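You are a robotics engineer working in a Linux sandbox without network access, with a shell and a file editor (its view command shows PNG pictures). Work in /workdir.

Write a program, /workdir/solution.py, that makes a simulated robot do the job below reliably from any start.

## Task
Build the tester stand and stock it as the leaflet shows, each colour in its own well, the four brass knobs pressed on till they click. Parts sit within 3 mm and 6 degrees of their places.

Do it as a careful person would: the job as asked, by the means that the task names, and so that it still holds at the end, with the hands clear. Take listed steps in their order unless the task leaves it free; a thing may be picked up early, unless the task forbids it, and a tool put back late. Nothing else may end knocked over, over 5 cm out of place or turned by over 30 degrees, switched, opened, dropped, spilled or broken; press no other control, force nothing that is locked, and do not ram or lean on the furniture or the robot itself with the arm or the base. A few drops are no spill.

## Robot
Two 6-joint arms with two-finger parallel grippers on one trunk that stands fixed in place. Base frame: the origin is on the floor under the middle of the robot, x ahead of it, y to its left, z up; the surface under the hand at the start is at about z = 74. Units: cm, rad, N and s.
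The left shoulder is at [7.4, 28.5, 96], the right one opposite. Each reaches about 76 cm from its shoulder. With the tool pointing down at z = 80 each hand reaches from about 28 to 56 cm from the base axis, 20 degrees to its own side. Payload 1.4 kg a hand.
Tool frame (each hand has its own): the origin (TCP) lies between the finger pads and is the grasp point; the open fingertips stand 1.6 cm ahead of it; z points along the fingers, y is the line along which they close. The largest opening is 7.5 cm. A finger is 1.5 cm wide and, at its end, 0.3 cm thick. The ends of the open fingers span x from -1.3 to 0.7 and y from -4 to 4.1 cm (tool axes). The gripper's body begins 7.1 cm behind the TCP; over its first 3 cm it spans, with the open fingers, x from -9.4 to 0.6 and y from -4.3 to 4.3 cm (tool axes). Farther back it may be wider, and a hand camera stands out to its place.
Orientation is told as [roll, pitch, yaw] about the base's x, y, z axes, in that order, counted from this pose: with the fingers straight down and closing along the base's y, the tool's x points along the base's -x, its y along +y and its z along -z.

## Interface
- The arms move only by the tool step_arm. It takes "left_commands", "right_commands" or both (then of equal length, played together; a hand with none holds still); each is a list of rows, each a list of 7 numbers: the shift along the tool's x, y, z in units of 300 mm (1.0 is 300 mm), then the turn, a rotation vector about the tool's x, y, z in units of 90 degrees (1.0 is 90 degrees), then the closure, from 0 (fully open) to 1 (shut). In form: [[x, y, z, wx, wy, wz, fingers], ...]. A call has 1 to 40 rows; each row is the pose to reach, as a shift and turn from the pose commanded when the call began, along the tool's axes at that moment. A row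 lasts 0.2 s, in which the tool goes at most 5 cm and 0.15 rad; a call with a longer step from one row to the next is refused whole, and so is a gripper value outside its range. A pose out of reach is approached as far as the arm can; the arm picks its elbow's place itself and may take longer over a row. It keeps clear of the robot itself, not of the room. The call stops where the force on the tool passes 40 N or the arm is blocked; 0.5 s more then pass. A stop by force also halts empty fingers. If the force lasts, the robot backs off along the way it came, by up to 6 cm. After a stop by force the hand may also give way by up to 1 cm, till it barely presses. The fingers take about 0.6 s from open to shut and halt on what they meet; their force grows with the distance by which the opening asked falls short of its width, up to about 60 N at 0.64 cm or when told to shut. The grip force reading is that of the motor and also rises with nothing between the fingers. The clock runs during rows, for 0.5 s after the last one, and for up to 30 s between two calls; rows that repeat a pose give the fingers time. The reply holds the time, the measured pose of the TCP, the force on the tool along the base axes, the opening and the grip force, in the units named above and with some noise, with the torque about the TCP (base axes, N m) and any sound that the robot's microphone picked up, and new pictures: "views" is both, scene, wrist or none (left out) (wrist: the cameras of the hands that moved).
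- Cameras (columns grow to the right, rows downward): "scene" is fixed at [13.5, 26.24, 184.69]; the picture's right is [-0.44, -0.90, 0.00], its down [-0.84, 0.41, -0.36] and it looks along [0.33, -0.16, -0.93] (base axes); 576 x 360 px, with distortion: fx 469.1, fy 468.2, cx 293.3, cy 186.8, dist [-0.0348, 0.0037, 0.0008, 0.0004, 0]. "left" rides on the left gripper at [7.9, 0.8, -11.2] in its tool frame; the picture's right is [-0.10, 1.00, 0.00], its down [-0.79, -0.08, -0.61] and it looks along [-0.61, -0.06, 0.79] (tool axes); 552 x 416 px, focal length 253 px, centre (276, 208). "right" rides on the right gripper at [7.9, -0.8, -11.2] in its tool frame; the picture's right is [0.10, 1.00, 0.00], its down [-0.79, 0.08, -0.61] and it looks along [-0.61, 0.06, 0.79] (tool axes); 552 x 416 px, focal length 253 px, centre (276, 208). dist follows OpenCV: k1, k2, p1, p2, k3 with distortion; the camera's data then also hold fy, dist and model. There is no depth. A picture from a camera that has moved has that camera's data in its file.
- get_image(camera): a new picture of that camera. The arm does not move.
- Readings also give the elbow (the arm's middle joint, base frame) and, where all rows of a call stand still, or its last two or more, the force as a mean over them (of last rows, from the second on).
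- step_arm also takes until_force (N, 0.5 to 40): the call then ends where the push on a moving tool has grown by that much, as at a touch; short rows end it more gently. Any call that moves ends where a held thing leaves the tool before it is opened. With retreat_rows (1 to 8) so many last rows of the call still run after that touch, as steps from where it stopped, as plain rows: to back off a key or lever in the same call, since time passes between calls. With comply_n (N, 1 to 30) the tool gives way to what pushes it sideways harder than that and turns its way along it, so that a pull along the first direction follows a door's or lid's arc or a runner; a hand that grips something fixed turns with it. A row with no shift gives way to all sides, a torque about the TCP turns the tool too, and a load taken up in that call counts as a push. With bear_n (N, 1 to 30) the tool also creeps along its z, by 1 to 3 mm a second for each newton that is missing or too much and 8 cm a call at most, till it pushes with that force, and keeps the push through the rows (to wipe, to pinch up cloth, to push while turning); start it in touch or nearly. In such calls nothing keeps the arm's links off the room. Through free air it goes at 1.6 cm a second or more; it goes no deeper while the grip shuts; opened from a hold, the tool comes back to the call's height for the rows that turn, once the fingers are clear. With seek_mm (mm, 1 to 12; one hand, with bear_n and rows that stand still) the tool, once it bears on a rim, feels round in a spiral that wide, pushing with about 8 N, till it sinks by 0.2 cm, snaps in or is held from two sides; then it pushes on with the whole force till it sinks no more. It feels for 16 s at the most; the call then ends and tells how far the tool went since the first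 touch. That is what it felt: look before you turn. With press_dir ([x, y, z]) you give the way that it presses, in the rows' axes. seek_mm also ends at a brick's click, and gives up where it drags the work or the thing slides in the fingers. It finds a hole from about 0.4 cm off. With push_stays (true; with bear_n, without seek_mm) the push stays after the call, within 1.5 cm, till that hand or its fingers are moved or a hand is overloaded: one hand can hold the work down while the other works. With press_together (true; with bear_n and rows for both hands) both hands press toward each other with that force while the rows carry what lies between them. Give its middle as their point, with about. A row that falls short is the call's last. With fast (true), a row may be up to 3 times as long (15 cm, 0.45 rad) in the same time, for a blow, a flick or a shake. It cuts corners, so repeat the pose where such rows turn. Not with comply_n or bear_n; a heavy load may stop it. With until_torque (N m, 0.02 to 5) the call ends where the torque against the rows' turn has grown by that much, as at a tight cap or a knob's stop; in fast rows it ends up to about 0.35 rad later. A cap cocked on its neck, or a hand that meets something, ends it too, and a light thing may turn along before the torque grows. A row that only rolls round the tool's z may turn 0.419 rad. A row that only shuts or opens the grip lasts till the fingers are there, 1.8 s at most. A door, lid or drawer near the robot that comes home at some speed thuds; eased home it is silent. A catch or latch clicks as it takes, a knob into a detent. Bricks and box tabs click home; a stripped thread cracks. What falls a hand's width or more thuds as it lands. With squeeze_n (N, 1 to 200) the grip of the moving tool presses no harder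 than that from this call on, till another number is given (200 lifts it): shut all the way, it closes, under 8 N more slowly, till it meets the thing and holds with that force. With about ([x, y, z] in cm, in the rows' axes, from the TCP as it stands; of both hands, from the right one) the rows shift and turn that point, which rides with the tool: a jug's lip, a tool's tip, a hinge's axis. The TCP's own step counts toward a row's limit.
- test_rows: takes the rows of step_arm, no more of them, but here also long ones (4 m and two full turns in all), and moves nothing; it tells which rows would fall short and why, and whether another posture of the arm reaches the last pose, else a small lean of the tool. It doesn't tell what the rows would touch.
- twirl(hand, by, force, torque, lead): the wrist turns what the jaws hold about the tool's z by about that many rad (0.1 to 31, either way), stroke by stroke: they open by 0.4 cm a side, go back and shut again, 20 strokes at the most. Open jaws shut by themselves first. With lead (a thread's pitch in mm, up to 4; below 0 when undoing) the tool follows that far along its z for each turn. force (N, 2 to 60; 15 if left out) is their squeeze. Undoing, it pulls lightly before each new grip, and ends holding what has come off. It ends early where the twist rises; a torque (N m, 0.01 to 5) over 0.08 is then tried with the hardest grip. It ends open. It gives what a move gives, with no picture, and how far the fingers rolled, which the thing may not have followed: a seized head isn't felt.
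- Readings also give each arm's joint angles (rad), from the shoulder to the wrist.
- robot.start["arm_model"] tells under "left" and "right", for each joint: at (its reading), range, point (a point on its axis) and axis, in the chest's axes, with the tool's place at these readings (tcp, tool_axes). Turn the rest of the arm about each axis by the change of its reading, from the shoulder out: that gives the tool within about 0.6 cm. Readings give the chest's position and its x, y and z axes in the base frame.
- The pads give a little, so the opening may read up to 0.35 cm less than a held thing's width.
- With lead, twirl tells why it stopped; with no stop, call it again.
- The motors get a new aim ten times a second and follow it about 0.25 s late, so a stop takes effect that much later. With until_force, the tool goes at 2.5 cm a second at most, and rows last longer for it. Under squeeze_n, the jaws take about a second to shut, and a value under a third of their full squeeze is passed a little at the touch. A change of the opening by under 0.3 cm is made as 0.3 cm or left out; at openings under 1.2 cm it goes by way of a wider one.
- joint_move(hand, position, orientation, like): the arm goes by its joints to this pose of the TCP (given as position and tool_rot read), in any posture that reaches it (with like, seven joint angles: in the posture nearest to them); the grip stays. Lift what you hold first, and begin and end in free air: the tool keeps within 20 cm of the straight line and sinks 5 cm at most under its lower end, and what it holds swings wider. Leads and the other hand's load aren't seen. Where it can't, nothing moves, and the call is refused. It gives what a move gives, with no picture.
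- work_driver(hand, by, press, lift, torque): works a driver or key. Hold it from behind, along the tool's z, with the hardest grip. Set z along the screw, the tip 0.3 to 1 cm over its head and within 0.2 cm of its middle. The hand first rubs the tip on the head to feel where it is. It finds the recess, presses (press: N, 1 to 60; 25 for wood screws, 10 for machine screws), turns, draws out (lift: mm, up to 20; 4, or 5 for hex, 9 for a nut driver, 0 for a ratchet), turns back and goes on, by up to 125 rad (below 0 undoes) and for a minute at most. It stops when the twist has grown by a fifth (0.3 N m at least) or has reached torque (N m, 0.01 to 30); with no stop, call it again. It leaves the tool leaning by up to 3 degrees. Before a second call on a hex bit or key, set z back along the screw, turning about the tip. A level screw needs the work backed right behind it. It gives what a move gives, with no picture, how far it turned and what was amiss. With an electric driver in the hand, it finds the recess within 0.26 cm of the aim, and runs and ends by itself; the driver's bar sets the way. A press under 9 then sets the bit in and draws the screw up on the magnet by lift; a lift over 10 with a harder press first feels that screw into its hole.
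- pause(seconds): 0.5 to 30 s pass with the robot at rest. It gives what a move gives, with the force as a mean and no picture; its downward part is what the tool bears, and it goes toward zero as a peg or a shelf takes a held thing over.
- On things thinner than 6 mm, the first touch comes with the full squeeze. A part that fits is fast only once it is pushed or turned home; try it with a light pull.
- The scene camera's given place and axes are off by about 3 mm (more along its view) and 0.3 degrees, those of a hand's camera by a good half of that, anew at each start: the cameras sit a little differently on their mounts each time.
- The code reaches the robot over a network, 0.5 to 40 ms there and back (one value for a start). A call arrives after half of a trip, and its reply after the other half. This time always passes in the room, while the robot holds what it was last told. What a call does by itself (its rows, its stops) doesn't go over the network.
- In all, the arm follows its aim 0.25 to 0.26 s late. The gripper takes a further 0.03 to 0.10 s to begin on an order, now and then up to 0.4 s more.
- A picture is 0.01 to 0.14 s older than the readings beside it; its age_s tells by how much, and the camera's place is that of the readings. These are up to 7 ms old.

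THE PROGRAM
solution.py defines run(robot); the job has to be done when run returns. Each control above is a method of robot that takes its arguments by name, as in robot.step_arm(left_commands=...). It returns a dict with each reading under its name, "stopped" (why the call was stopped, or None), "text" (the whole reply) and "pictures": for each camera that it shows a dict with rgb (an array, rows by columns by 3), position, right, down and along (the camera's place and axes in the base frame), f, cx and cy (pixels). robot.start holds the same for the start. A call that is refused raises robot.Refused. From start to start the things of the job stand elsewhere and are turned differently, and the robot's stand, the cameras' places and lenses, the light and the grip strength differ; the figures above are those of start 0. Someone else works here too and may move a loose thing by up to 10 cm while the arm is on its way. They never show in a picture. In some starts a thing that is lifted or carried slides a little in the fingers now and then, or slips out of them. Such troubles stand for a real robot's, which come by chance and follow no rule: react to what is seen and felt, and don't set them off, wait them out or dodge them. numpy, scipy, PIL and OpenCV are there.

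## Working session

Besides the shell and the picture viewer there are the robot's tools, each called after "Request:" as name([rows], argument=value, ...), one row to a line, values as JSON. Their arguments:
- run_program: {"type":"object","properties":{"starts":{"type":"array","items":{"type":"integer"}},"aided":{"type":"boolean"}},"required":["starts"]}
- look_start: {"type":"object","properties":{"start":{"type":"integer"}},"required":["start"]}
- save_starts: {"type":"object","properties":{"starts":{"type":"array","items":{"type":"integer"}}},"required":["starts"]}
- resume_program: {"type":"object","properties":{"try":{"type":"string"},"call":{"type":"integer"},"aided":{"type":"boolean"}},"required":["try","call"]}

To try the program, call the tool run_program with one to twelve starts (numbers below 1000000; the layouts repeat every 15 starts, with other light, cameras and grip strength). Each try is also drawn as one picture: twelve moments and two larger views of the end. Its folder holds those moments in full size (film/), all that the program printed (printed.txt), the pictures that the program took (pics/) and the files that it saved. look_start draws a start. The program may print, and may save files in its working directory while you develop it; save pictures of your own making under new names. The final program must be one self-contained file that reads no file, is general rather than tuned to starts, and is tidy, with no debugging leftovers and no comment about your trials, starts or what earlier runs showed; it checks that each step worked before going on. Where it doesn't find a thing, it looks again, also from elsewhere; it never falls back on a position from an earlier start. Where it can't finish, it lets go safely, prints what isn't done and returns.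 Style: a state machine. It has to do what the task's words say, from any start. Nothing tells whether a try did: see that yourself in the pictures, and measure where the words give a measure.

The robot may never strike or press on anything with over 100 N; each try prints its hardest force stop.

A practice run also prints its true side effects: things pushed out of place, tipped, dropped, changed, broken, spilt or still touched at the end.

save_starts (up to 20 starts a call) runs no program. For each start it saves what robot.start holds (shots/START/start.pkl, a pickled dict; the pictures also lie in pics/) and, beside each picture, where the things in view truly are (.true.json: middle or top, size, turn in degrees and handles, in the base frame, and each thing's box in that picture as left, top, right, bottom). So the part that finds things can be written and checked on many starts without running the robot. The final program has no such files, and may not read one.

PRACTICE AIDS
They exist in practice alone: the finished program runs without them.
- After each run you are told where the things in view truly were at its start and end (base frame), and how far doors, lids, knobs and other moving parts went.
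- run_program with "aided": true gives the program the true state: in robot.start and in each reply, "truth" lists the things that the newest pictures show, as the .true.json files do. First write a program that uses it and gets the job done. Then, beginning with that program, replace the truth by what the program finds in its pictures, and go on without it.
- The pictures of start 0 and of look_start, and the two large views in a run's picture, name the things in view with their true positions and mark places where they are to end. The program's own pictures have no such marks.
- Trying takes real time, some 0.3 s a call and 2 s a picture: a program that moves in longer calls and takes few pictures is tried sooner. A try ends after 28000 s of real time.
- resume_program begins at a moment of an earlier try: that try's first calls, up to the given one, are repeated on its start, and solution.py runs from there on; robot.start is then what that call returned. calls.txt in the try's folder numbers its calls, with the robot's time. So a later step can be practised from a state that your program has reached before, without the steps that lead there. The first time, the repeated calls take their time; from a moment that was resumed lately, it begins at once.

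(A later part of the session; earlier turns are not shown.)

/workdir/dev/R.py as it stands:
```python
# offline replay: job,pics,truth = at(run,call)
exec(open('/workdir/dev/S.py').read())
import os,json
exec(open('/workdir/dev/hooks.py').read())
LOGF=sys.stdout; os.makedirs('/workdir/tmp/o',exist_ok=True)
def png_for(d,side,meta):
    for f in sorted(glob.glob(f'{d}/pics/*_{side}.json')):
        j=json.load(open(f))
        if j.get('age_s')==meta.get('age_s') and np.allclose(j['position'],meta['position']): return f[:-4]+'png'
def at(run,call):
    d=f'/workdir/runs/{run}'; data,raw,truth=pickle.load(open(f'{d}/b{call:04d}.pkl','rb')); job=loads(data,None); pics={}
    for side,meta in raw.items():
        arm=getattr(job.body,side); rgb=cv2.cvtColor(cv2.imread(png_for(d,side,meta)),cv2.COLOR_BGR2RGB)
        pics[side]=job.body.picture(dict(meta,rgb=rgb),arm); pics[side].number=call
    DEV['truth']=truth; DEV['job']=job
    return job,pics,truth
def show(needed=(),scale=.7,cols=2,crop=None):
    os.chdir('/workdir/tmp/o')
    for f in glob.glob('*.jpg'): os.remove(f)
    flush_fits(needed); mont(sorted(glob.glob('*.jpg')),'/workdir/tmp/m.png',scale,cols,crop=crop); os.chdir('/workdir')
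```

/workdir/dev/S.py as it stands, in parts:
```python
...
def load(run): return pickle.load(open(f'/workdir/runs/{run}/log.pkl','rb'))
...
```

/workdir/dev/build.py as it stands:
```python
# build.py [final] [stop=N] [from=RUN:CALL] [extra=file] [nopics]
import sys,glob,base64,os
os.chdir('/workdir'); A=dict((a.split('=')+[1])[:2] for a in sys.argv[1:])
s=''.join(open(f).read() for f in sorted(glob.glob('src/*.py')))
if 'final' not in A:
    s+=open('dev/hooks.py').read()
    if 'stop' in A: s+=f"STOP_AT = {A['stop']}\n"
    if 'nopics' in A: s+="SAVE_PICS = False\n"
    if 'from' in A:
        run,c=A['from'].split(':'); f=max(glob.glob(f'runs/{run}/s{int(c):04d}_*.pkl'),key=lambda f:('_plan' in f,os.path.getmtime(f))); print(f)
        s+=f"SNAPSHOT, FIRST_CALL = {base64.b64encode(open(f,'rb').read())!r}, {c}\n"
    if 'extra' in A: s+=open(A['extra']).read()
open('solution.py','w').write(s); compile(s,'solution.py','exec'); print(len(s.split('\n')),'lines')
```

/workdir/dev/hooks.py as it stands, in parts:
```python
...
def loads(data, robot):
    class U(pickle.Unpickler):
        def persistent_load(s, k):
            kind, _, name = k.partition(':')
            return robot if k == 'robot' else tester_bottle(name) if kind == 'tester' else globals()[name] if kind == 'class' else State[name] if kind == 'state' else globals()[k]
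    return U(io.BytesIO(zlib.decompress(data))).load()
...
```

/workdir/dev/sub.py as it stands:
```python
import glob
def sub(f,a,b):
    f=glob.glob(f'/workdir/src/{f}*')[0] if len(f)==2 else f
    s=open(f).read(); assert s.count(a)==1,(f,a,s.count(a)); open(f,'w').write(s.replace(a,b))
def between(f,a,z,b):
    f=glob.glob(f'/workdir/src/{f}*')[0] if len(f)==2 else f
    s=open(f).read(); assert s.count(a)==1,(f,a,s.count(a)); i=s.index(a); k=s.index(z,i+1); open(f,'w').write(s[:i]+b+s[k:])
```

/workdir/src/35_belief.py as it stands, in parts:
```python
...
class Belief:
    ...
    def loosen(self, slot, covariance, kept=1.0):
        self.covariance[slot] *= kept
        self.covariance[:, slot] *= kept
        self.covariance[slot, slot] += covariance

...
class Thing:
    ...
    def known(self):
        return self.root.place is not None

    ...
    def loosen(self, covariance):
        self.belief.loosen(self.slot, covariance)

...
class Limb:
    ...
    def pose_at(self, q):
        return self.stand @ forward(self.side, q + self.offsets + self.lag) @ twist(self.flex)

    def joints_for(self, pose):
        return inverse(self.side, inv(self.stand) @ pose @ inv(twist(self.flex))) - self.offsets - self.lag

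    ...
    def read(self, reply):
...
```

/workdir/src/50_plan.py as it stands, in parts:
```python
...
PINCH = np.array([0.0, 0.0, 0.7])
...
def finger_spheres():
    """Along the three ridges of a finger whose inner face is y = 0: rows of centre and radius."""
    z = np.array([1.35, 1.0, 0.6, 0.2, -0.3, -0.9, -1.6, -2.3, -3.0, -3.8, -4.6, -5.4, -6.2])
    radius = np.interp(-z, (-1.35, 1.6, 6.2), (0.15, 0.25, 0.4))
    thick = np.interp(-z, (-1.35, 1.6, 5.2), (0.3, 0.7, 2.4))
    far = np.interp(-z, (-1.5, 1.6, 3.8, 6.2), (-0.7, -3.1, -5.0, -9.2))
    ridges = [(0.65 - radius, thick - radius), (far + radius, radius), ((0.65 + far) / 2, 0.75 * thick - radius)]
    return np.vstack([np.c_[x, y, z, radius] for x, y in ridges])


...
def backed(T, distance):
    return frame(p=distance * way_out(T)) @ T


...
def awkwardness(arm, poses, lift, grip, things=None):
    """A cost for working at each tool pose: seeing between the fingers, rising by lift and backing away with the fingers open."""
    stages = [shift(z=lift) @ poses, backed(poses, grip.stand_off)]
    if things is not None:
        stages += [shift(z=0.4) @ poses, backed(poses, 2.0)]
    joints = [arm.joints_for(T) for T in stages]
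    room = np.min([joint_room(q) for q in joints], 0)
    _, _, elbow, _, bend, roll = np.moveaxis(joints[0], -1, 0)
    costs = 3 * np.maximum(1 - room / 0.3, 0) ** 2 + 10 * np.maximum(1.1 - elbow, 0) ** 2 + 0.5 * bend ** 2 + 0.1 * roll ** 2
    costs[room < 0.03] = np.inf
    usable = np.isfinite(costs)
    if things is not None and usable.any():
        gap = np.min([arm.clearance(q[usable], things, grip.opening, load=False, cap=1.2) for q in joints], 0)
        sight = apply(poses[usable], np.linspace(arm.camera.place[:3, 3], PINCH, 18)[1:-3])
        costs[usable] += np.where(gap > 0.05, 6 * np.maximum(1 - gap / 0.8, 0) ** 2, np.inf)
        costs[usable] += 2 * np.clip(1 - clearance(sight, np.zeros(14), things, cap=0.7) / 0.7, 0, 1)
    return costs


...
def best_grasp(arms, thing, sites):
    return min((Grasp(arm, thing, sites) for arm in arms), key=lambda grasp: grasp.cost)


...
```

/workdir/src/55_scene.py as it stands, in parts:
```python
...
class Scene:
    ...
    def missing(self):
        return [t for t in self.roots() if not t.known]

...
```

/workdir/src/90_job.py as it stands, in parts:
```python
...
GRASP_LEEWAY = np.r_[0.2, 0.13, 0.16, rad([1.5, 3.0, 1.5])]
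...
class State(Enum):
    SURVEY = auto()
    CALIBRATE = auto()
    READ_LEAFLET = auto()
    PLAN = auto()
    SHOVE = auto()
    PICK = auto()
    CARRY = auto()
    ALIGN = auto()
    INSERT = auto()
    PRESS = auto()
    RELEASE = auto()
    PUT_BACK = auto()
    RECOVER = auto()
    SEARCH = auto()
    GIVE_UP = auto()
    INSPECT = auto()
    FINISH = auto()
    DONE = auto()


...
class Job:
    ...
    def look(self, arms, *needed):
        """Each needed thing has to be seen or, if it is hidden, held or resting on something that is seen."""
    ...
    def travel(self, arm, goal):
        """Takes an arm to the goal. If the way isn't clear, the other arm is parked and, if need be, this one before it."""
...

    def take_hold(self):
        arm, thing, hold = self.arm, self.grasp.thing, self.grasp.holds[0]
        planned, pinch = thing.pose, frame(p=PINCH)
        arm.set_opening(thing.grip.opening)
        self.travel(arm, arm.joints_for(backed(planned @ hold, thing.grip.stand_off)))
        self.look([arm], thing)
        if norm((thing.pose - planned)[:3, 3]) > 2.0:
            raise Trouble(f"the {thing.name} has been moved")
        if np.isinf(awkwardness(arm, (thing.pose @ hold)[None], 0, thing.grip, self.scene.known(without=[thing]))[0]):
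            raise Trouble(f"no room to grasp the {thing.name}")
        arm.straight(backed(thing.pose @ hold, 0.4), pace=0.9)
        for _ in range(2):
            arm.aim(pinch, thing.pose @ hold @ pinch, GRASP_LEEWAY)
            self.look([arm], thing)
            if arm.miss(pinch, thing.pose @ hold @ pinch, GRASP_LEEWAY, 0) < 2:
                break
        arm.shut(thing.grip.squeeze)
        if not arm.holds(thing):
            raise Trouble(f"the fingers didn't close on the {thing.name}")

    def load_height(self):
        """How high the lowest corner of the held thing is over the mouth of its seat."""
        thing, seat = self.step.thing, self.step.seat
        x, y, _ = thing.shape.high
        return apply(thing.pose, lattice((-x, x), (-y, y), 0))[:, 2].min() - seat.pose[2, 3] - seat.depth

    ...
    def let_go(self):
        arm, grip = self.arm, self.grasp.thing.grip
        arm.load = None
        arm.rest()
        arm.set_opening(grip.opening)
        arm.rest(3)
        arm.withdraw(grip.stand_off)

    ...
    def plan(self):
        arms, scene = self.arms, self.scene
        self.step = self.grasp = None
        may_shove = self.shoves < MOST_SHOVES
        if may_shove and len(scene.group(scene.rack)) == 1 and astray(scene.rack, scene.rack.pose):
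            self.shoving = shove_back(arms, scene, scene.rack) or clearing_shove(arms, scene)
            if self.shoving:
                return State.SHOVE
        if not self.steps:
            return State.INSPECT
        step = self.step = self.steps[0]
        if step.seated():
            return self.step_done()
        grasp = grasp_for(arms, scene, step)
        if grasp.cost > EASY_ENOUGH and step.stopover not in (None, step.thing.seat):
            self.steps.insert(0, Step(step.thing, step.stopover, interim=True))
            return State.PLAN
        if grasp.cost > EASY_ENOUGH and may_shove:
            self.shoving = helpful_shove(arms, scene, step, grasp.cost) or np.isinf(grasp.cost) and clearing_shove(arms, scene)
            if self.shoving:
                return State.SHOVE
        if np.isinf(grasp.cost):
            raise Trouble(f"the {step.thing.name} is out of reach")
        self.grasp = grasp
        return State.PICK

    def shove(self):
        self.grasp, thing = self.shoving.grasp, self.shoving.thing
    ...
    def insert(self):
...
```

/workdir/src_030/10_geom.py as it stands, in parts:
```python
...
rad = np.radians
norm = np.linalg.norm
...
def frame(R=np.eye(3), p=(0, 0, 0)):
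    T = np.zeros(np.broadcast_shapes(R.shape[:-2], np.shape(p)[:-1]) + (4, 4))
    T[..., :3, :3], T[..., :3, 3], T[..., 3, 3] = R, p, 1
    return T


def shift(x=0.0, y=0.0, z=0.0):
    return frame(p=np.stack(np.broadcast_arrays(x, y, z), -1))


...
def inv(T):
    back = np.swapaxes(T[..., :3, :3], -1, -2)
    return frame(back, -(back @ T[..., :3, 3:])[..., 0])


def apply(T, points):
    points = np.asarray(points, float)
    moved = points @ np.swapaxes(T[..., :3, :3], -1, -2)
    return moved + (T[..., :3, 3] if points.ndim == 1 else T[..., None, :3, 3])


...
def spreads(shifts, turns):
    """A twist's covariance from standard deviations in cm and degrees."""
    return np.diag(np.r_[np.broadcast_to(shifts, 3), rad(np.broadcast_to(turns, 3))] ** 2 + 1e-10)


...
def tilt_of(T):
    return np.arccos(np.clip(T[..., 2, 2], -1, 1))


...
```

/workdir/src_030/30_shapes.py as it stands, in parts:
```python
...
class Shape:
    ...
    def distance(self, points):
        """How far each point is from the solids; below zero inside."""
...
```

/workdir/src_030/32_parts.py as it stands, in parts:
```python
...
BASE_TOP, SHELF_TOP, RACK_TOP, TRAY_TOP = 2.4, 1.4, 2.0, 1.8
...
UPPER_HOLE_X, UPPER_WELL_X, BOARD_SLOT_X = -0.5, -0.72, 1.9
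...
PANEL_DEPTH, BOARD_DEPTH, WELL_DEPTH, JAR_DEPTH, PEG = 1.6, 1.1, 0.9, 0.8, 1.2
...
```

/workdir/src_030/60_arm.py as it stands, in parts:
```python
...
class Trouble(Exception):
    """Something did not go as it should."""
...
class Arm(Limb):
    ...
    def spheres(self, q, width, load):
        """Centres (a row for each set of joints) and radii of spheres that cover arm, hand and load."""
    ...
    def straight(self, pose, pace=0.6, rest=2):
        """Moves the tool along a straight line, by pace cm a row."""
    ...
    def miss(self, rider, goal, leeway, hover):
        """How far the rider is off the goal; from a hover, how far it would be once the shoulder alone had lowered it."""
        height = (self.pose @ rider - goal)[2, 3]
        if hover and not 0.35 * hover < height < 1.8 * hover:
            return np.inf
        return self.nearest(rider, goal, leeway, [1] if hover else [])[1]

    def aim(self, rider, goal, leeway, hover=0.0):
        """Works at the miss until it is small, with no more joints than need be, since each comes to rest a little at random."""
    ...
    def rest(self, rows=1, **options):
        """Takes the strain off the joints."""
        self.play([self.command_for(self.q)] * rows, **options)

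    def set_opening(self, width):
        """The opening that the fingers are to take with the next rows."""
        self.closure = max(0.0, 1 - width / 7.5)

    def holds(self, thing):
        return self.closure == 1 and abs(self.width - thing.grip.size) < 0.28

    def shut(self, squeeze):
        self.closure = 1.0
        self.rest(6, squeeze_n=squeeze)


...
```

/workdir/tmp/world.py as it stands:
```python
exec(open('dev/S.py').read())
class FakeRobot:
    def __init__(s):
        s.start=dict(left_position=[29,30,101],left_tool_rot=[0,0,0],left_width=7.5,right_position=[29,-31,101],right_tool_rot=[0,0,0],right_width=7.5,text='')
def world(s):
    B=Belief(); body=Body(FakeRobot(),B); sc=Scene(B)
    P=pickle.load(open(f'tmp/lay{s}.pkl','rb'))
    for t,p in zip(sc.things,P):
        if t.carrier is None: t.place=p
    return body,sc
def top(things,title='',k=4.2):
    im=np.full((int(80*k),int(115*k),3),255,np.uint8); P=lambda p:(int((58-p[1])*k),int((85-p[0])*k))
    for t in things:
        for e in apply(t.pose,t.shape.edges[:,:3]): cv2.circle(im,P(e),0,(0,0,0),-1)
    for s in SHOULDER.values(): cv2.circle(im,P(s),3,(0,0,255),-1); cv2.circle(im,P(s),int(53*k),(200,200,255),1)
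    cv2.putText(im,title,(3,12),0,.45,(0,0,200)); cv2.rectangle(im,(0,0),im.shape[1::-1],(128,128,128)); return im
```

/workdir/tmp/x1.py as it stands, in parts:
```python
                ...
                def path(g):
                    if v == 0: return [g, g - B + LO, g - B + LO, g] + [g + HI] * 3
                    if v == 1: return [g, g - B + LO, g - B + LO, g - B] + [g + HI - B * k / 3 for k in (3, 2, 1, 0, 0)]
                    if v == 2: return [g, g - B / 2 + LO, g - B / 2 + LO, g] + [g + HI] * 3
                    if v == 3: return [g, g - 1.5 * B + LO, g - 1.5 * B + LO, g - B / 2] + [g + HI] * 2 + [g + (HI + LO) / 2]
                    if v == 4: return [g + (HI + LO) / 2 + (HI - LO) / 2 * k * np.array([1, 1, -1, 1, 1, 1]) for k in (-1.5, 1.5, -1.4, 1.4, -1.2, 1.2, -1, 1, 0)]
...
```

```bash
cd /workdir && cat > tmp/bc.py <<'E'
exec(open('/workdir/dev/R.py').read())
for run,c in (('030_start28',504),('030_start25',485),('029_start8',507),('029_start0',504),('030_start26',514),('030_start17',458),('030_start24',367)):
    rec=pickle.load(open(f'/workdir/runs/{run}/rec.pkl','rb'))
    b=max(int(os.path.basename(f)[1:5]) for f in glob.glob(f'/workdir/runs/{run}/b*.pkl') if int(os.path.basename(f)[1:5])<=c)
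    job=loads(pickle.load(open(f'/workdir/runs/{run}/b{b:04d}.pkl','rb'))[0],None)
    bd=job.scene.board; up=job.scene.upper; bd.place=shift(BOARD_SLOT_X,0,SHELF_TOP-BOARD_DEPTH)
    print(run)
    for r in rec[c-5:c+1]:
        s=[t['tilt'] for t in r['r'].get('truth') or [] if 'name board' in t['name']]
        out=[]
        for a in job.arms:
            q=r['q'][a.side]; ce,ra=a.spheres(q,r['r'][a.side+'_width'],False); g=bd.shape.distance(apply(inv(bd.pose),ce))-ra
            if g.min()<4: out.append(f"{a.side} gap {g.min():.1f} at {apply(inv(a.pose_at(q)),ce[g.argmin()])} pitch {np.degrees(np.arccos(-a.pose_at(q)[2,2])):.0f}")
        print('  ',r['n'],r['who'],s,*out)
E
python3 tmp/bc.py
```

```text
030_start28
   500 sink.bear [0] right gap 1.0 at [-8.8  -1.23 -6.2 ] pitch 20
   501 insert.rest [0] right gap 1.1 at [-8.8  -1.23 -6.2 ] pitch 20
   502 pictures [0] right gap 1.0 at [-8.8  -1.22 -6.2 ] pitch 20
   503 let_go.rest [0] right gap 1.1 at [-8.8  -1.22 -6.2 ] pitch 20
   504 let_go.rest [5] right gap 0.6 at [-8.8  -2.33 -6.2 ] pitch 20
   505 straight.follow [5] right gap 3.8 at [-7.43 -2.3  -5.4 ] pitch 20
030_start25
   481 insert.rest [0] right gap 1.8 at [-8.8  -1.23 -6.2 ] pitch 24
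   482 pictures [0] right gap 1.8 at [-8.8  -1.24 -6.2 ] pitch 24
   483 let_go.rest [0] right gap 1.8 at [-8.8  -1.23 -6.2 ] pitch 24
   484 let_go.rest [0] right gap 1.3 at [-8.8  -2.28 -6.2 ] pitch 24
   485 straight.follow [5]
   486 pictures [5]
029_start8
   503 sink.bear [0] right gap 0.9 at [-8.5 -3.5 -8.1] pitch 20
   504 insert.rest [0] right gap 1.1 at [-8.5 -3.5 -8.1] pitch 20
   505 pictures [0] right gap 1.1 at [-8.5 -3.5 -8.1] pitch 20
   506 let_go.rest [0] right gap 1.1 at [-8.5 -3.5 -8.1] pitch 20
   507 let_go.rest [5] right gap 0.6 at [-8.8  -2.33 -6.2 ] pitch 20
   508 straight.follow [5] right gap 3.4 at [-7.43 -2.3  -5.4 ] pitch 19
029_start0
   500 sink.bear [0] right gap 0.8 at [-8.8  -1.22 -6.2 ] pitch 20
   501 insert.rest [0] right gap 0.8 at [-8.8  -1.22 -6.2 ] pitch 20
   502 pictures [0] right gap 0.8 at [-8.8  -1.22 -6.2 ] pitch 20
   503 let_go.rest [0] right gap 0.8 at [-8.8  -1.22 -6.2 ] pitch 20
   504 let_go.rest [5] right gap 0.4 at [-8.8  -2.31 -6.2 ] pitch 20
   505 straight.follow [5] right gap 3.7 at [-6.05 -2.26 -4.6 ] pitch 20
030_start26
   510 approach [5] right gap 2.6 at [-8.8  -1.23 -6.2 ] pitch 25
   511 approach [5] right gap 2.6 at [-8.8  -1.23 -6.2 ] pitch 25
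   512 approach [5] right gap 2.6 at [-8.8  -1.23 -6.2 ] pitch 25
   513 pictures [5] right gap 2.6 at [-8.8  -1.23 -6.2 ] pitch 25
   514 sink.follow [4] right gap 1.8 at [-8.8  -1.23 -6.2 ] pitch 24
   515 sink.bear [1] right gap 1.7 at [-8.8  -1.23 -6.2 ] pitch 24
030_start17
   454 insert.rest [4] right gap 0.2 at [-4.01 -1.12 -3.  ] pitch 30
   455 pictures [4] right gap 0.2 at [-4.01 -1.12 -3.  ] pitch 30
   456 let_go.rest [4] right gap 0.2 at [-4.01 -1.12 -3.  ] pitch 30
   457 let_go.rest [4] right gap 0.5 at [-4.01 -2.23 -3.  ] pitch 30
   458 straight.follow [5] right gap 1.9 at [-1.52 -2.12  0.2 ] pitch 30
   459 pictures [5] right gap 1.9 at [-1.52 -2.12  0.2 ] pitch 30
030_start24
   363 sink.bear [1] right gap 0.5 at [-4.01 -1.13 -3.  ] pitch 35
   364 insert.rest [1] right gap 0.5 at [-3.43 -1.11 -2.3 ] pitch 35
   365 pictures [1] right gap 0.5 at [-3.43 -1.11 -2.3 ] pitch 35
   366 let_go.rest [1] right gap 0.5 at [-3.43 -1.11 -2.3 ] pitch 35
   367 let_go.rest [5] right gap -0.1 at [-3.43 -2.14 -2.3 ] pitch 35
   368 straight.follow [5] right gap 1.1 at [-1.52 -2.06  0.2 ] pitch 35
```

```bash
cd /workdir && cat tmp/plan1.py | head -50; python3 tmp/plan1.py 2>&1 | tail -15 | cut -c1-330
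```

```text
exec(open('tmp/world.py').read())
def simulate(s):
    body,sc=world(s); out=[]; t0=time.time(); arms=body.arms
    for t in sc.roots(): t.home=t.pose
    S=leaflet_steps(sc,list(sc.testers.values())); n=0
    while S and n<40:
        n+=1
        if len(sc.group(sc.rack))==1 and astray(sc.rack,sc.rack.pose):
            sh=shove_back(arms,sc,sc.rack) or clearing_shove(arms,sc)
            out.append(f'[back {sh and sh.thing.name} {sh and round(sh.grasp.cost)}]')
            if sh: sh.thing.place=sh.pose; continue
        st=S[0]; g=grasp_for(arms,sc,st)
        if g.cost>EASY_ENOUGH and st.stopover: S.insert(0,Step(st.thing,st.stopover)); st.stopover=None; continue
        if g.cost>EASY_ENOUGH:
            t1=time.time(); sh=helpful_shove(arms,sc,st,g.cost) or np.isinf(g.cost) and clearing_shove(arms,sc)
            if sh:
                d=sh.pose[:2,3]-sh.thing.pose[:2,3]; out.append(f'[{g.cost:.0f}:{sh.thing.name[:4]} {d[0]:.0f},{d[1]:.0f},{np.degrees(yaw_of(sh.pose)-yaw_of(sh.thing.pose)):.0f} {sh.grasp.arm.side[0]}{sh.grasp.cost:.0f}]'); sh.thing.place=sh.pose; sh.thing.shoved=True; continue
        e=[g.arm.joints_for(shift(z=l)@p@h)[2] for (p,l),h in zip(st.sites,g.holds)]
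        if g.cost>2 or min(e)<.95: out.append(f'{st.thing.name[:3]}{g.arm.side[0].upper()}{g.cost:.1f}@{np.degrees(np.arccos(-g.holds[0][2,2])):.0f}({e[0]:.2f},{e[1]:.2f})')
        st.thing.carrier,st.thing.place,st.thing.seat=st.seat.carrier,st.seat.place,st.seat; S.pop(0)
    off=inv(sc.base.home)@sc.base.pose
    print(s,' '.join(out),f'base {norm(off[:2,3]):.1f}/{np.degrees(yaw_of(off)):.0f} {time.time()-t0:.0f}s',flush=True)
for s in map(int,sys.argv[1:]): simulate(s)
```

```bash
cd /workdir && (python3 tmp/plan1.py 0 1 2 3 4 5 > tmp/p_a1.txt & python3 tmp/plan1.py 6 7 8 9 10 11 > tmp/p_a2.txt; wait); cat > tmp/ed2.py <<'E'
import sys; sys.path.insert(0,'/workdir/dev')
from sub import *
sub('50','''    return np.vstack([np.c_[x, y, z, radius] for x, y in ridges])
''','''    heel = np.c_[far + radius, 0.7 * thick - radius, z, radius][z <= -3]
    return np.vstack([np.c_[x, y, z, radius] for x, y in ridges] + [heel])
''')
sub('50','"""Along the three ridges of','"""Along the ridges of')
sub('50','stages += [shift(z=0.4) @ poses, backed(poses, 2.0)]','stages += [shift(z=0.4) @ poses, backed(poses, 2.0)]')
E
python3 tmp/ed2.py; (python3 tmp/plan1.py 0 1 2 3 4 5 > tmp/p_b1.txt & python3 tmp/plan1.py 6 7 8 9 10 11 > tmp/p_b2.txt; wait); cat tmp/p_a?.txt | sed 's/([0-9.,]*)//g' > tmp/a.txt; cat tmp/p_b?.txt | sed 's/([0-9.,]*)//g' > tmp/b.txt; paste -d'\n' tmp/a.txt tmp/b.txt | cut -c1-260
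```

```text
0 sidL2.2@50 plaL1.7@25 [inf:base -4,2,14 l0] [inf:rack -2,0,24 l4] base 4.1/14 6s
0 sidL2.2@50 plaL1.7@25 [inf:base -4,2,14 l0] [inf:rack -2,0,24 l4] base 4.1/14 8s
1 sidL2.2@50 plaL3.5@45 [inf:base -4,0,24 r0] [inf:rack -2,0,38 l1] namL1.6@50 [back rack 1] base 3.8/24 6s
1 sidL2.2@50 plaL3.5@45 [inf:base -4,0,24 r0] [inf:rack -2,0,38 l1] namL1.6@50 [back rack 1] base 3.8/24 9s
2 sidL2.2@50 [inf:plai 2,-2,24 l0] sloL2.3@30 [inf:rack -2,2,24 l1] namL1.9@50 base 0.0/0 4s
2 sidL2.2@50 [inf:plai 2,-2,24 l0] sloL2.3@30 [inf:rack -2,2,24 l1] namL1.9@50 base 0.0/0 8s
3 sidL2.3@50 [inf:base -4,0,6 l0] sloL2.1@45 [inf:rack -2,4,14 l1] namL3.0@65 base 3.8/6 7s
3 sidL2.3@50 [inf:base -4,0,6 l0] sloL2.1@45 [inf:rack -2,4,14 l1] namL3.0@65 base 3.8/6 7s
4 sidL3.3@65 sidL2.5@50 plaL3.0@30 [7:base -4,0,24 r0] [inf:rack -4,0,14 l2] base 3.8/24 7s
4 sidL3.3@65 sidL2.5@50 plaL3.0@30 [7:base -4,0,24 r0] [inf:rack -4,0,14 l2] base 3.8/24 7s
5 sidL2.3@50 plaR1.1@40 [9:base -4,-2,6 l0] sloL2.8@45 [inf:rack -2,0,6 l4] namL2.7@60 base 4.1/6 5s
5 sidL2.3@50 plaR1.1@40 [9:base -4,-2,6 l0] sloL2.8@45 [inf:rack -2,0,6 l4] namL2.7@60 base 4.1/6 7s
6 sidL1.6@35 plaL0.9@15 sloL1.8@35 [inf:rack -2,4,24 l1] namL2.3@55 base 0.0/-0 4s
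6 sidL1.6@35 plaL0.9@15 sloL1.8@35 [inf:rack -2,4,24 l1] namL2.3@55 base 0.0/-0 5s
7 sidL2.1@50 plaL2.1@10 [inf:slot -2,-2,24 l1] sloL2.8@45 [inf:rack -6,2,38 l1] [6:base -4,0,6 l0] [back rack 1] base 3.8/6 5s
7 sidL2.1@50 plaL2.2@15 [inf:slot -2,-2,24 l1] sloL2.8@45 [inf:rack -6,2,38 l1] [6:base -4,0,6 l0] [back rack 1] base 3.8/6 6s
8 sidL2.3@50 [4:base -4,2,6 r0] sloL1.2@35 [inf:rack -2,2,14 l3] base 4.1/6 6s
8 sidL2.3@50 [4:base -4,2,6 r0] sloL1.2@35 [inf:rack -2,2,14 l3] base 4.1/6 6s
9 sidL2.2@50 plaR3.0@45 sloL2.3@45 [inf:rack -2,0,24 l2] namL3.6@65 base 0.0/-0 5s
9 sidL2.2@50 plaR3.0@45 sloL2.3@45 [inf:rack -2,0,24 l2] namL3.6@65 base 0.0/-0 6s
10 sidL2.2@50 [inf:base -4,2,24 l0] sloL3.1@25 [inf:rack -4,-2,24 l2] namL3.6@65 base 4.1/24 6s
10 sidL2.2@50 [inf:base -4,2,24 l0] sloL3.1@25 [inf:rack -4,-2,24 l2] namL3.6@65 base 4.1/24 6s
11 sidL2.2@50 [inf:base -4,2,14 l0] sloL1.7@40 [inf:rack -2,4,24 l5] namL2.1@55 base 4.1/14 4s
11 sidL2.2@50 [inf:base -4,2,14 l0] sloL1.7@40 [inf:rack -2,4,24 l5] namL2.1@55 base 4.1/14 6s
```

```bash
cd /workdir && cat > tmp/ed3.py <<'E'
import sys; sys.path.insert(0,'/workdir/dev')
from sub import *
between('90','    def take_hold(self):','    def load_height','''    def face(self, site):
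        """Takes the open hand to where it stands off from its grasp, and looks. The site is the thing itself or its seat."""
        arm, thing, hold = self.arm, self.grasp.thing, self.grasp.holds[0]
        planned = site.pose
        arm.set_opening(thing.grip.opening)
        self.travel(arm, arm.joints_for(backed(planned @ hold, thing.grip.stand_off)))
        self.look([arm], thing)
        if norm((site.pose - planned)[:3, 3]) > 2.0:
            raise Trouble(f"the {thing.name} has been moved")
        if np.isinf(awkwardness(arm, (site.pose @ hold)[None], 0, thing.grip, self.scene.known(without=[thing]))[0]):
            raise Trouble(f"no room to grasp the {thing.name}")

    def close_in(self, site):
        """Puts the open fingers round the thing."""
        arm, hold, pinch = self.arm, self.grasp.holds[0], frame(p=PINCH)
        arm.straight(backed(site.pose @ hold, 0.4), pace=0.9)
        for _ in range(2):
            arm.aim(pinch, site.pose @ hold @ pinch, GRASP_LEEWAY)
            self.look([arm], self.grasp.thing)
            if arm.miss(pinch, site.pose @ hold @ pinch, GRASP_LEEWAY, 0) < 2:
                break

    def take_hold(self):
        thing = self.grasp.thing
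        self.face(thing)
        self.close_in(thing)
        self.arm.shut(thing.grip.squeeze)
        if not self.arm.holds(thing):
            raise Trouble(f"the fingers didn't close on the {thing.name}")

''')
sub('90','''    FINISH = auto()
''','''    STRAIGHTEN = auto()
    FINISH = auto()
''')
sub('90','''        if not self.steps:
            return State.FINISH
        return State.SURVEY if scene.missing() else State.PLAN
''','''        if not self.steps:
            return State.STRAIGHTEN if scene.board.settled else State.FINISH
        return State.SURVEY if scene.missing() else State.PLAN

    def straighten(self):
        """The name board has play in its slot. If it leans, the fingers narrow round it, short of a grip, till it stands upright."""
        board = self.scene.board
        self.grasp = best_grasp(self.arms, board, [(board.seat.pose, 0, self.scene.known(without=[board]))])
        for _ in range(3 if np.isfinite(self.grasp.cost) else 0):
            board.loosen(spreads(0, (0, 4, 0)))
            self.face(board.seat)
            if tilt_of(board.place) < rad(1.8):
                break
            self.close_in(board.seat)
            self.arm.set_opening(board.grip.size + 0.3)
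            self.arm.rest(10)
            self.let_go()
        return State.FINISH
''')
E
python3 tmp/ed3.py; grep -n "INSPECT" runs/030_start{28,20,18}/log.txt; ls runs/030_start28/*inspect*
```

```text
runs/030_start28/log.txt:1269:== c738 t1428 INSPECT  (0)
runs/030_start20/log.txt:1315:== c761 t1448 INSPECT  (0)
runs/030_start18/log.txt:1365:== c792 t1562 INSPECT  (0)
runs/030_start28/s0738_inspect.pkl
```

```bash
cd /workdir && python3 dev/build.py && rm -rf src_031 && cp -r src src_031
```

```text
2272 lines
```

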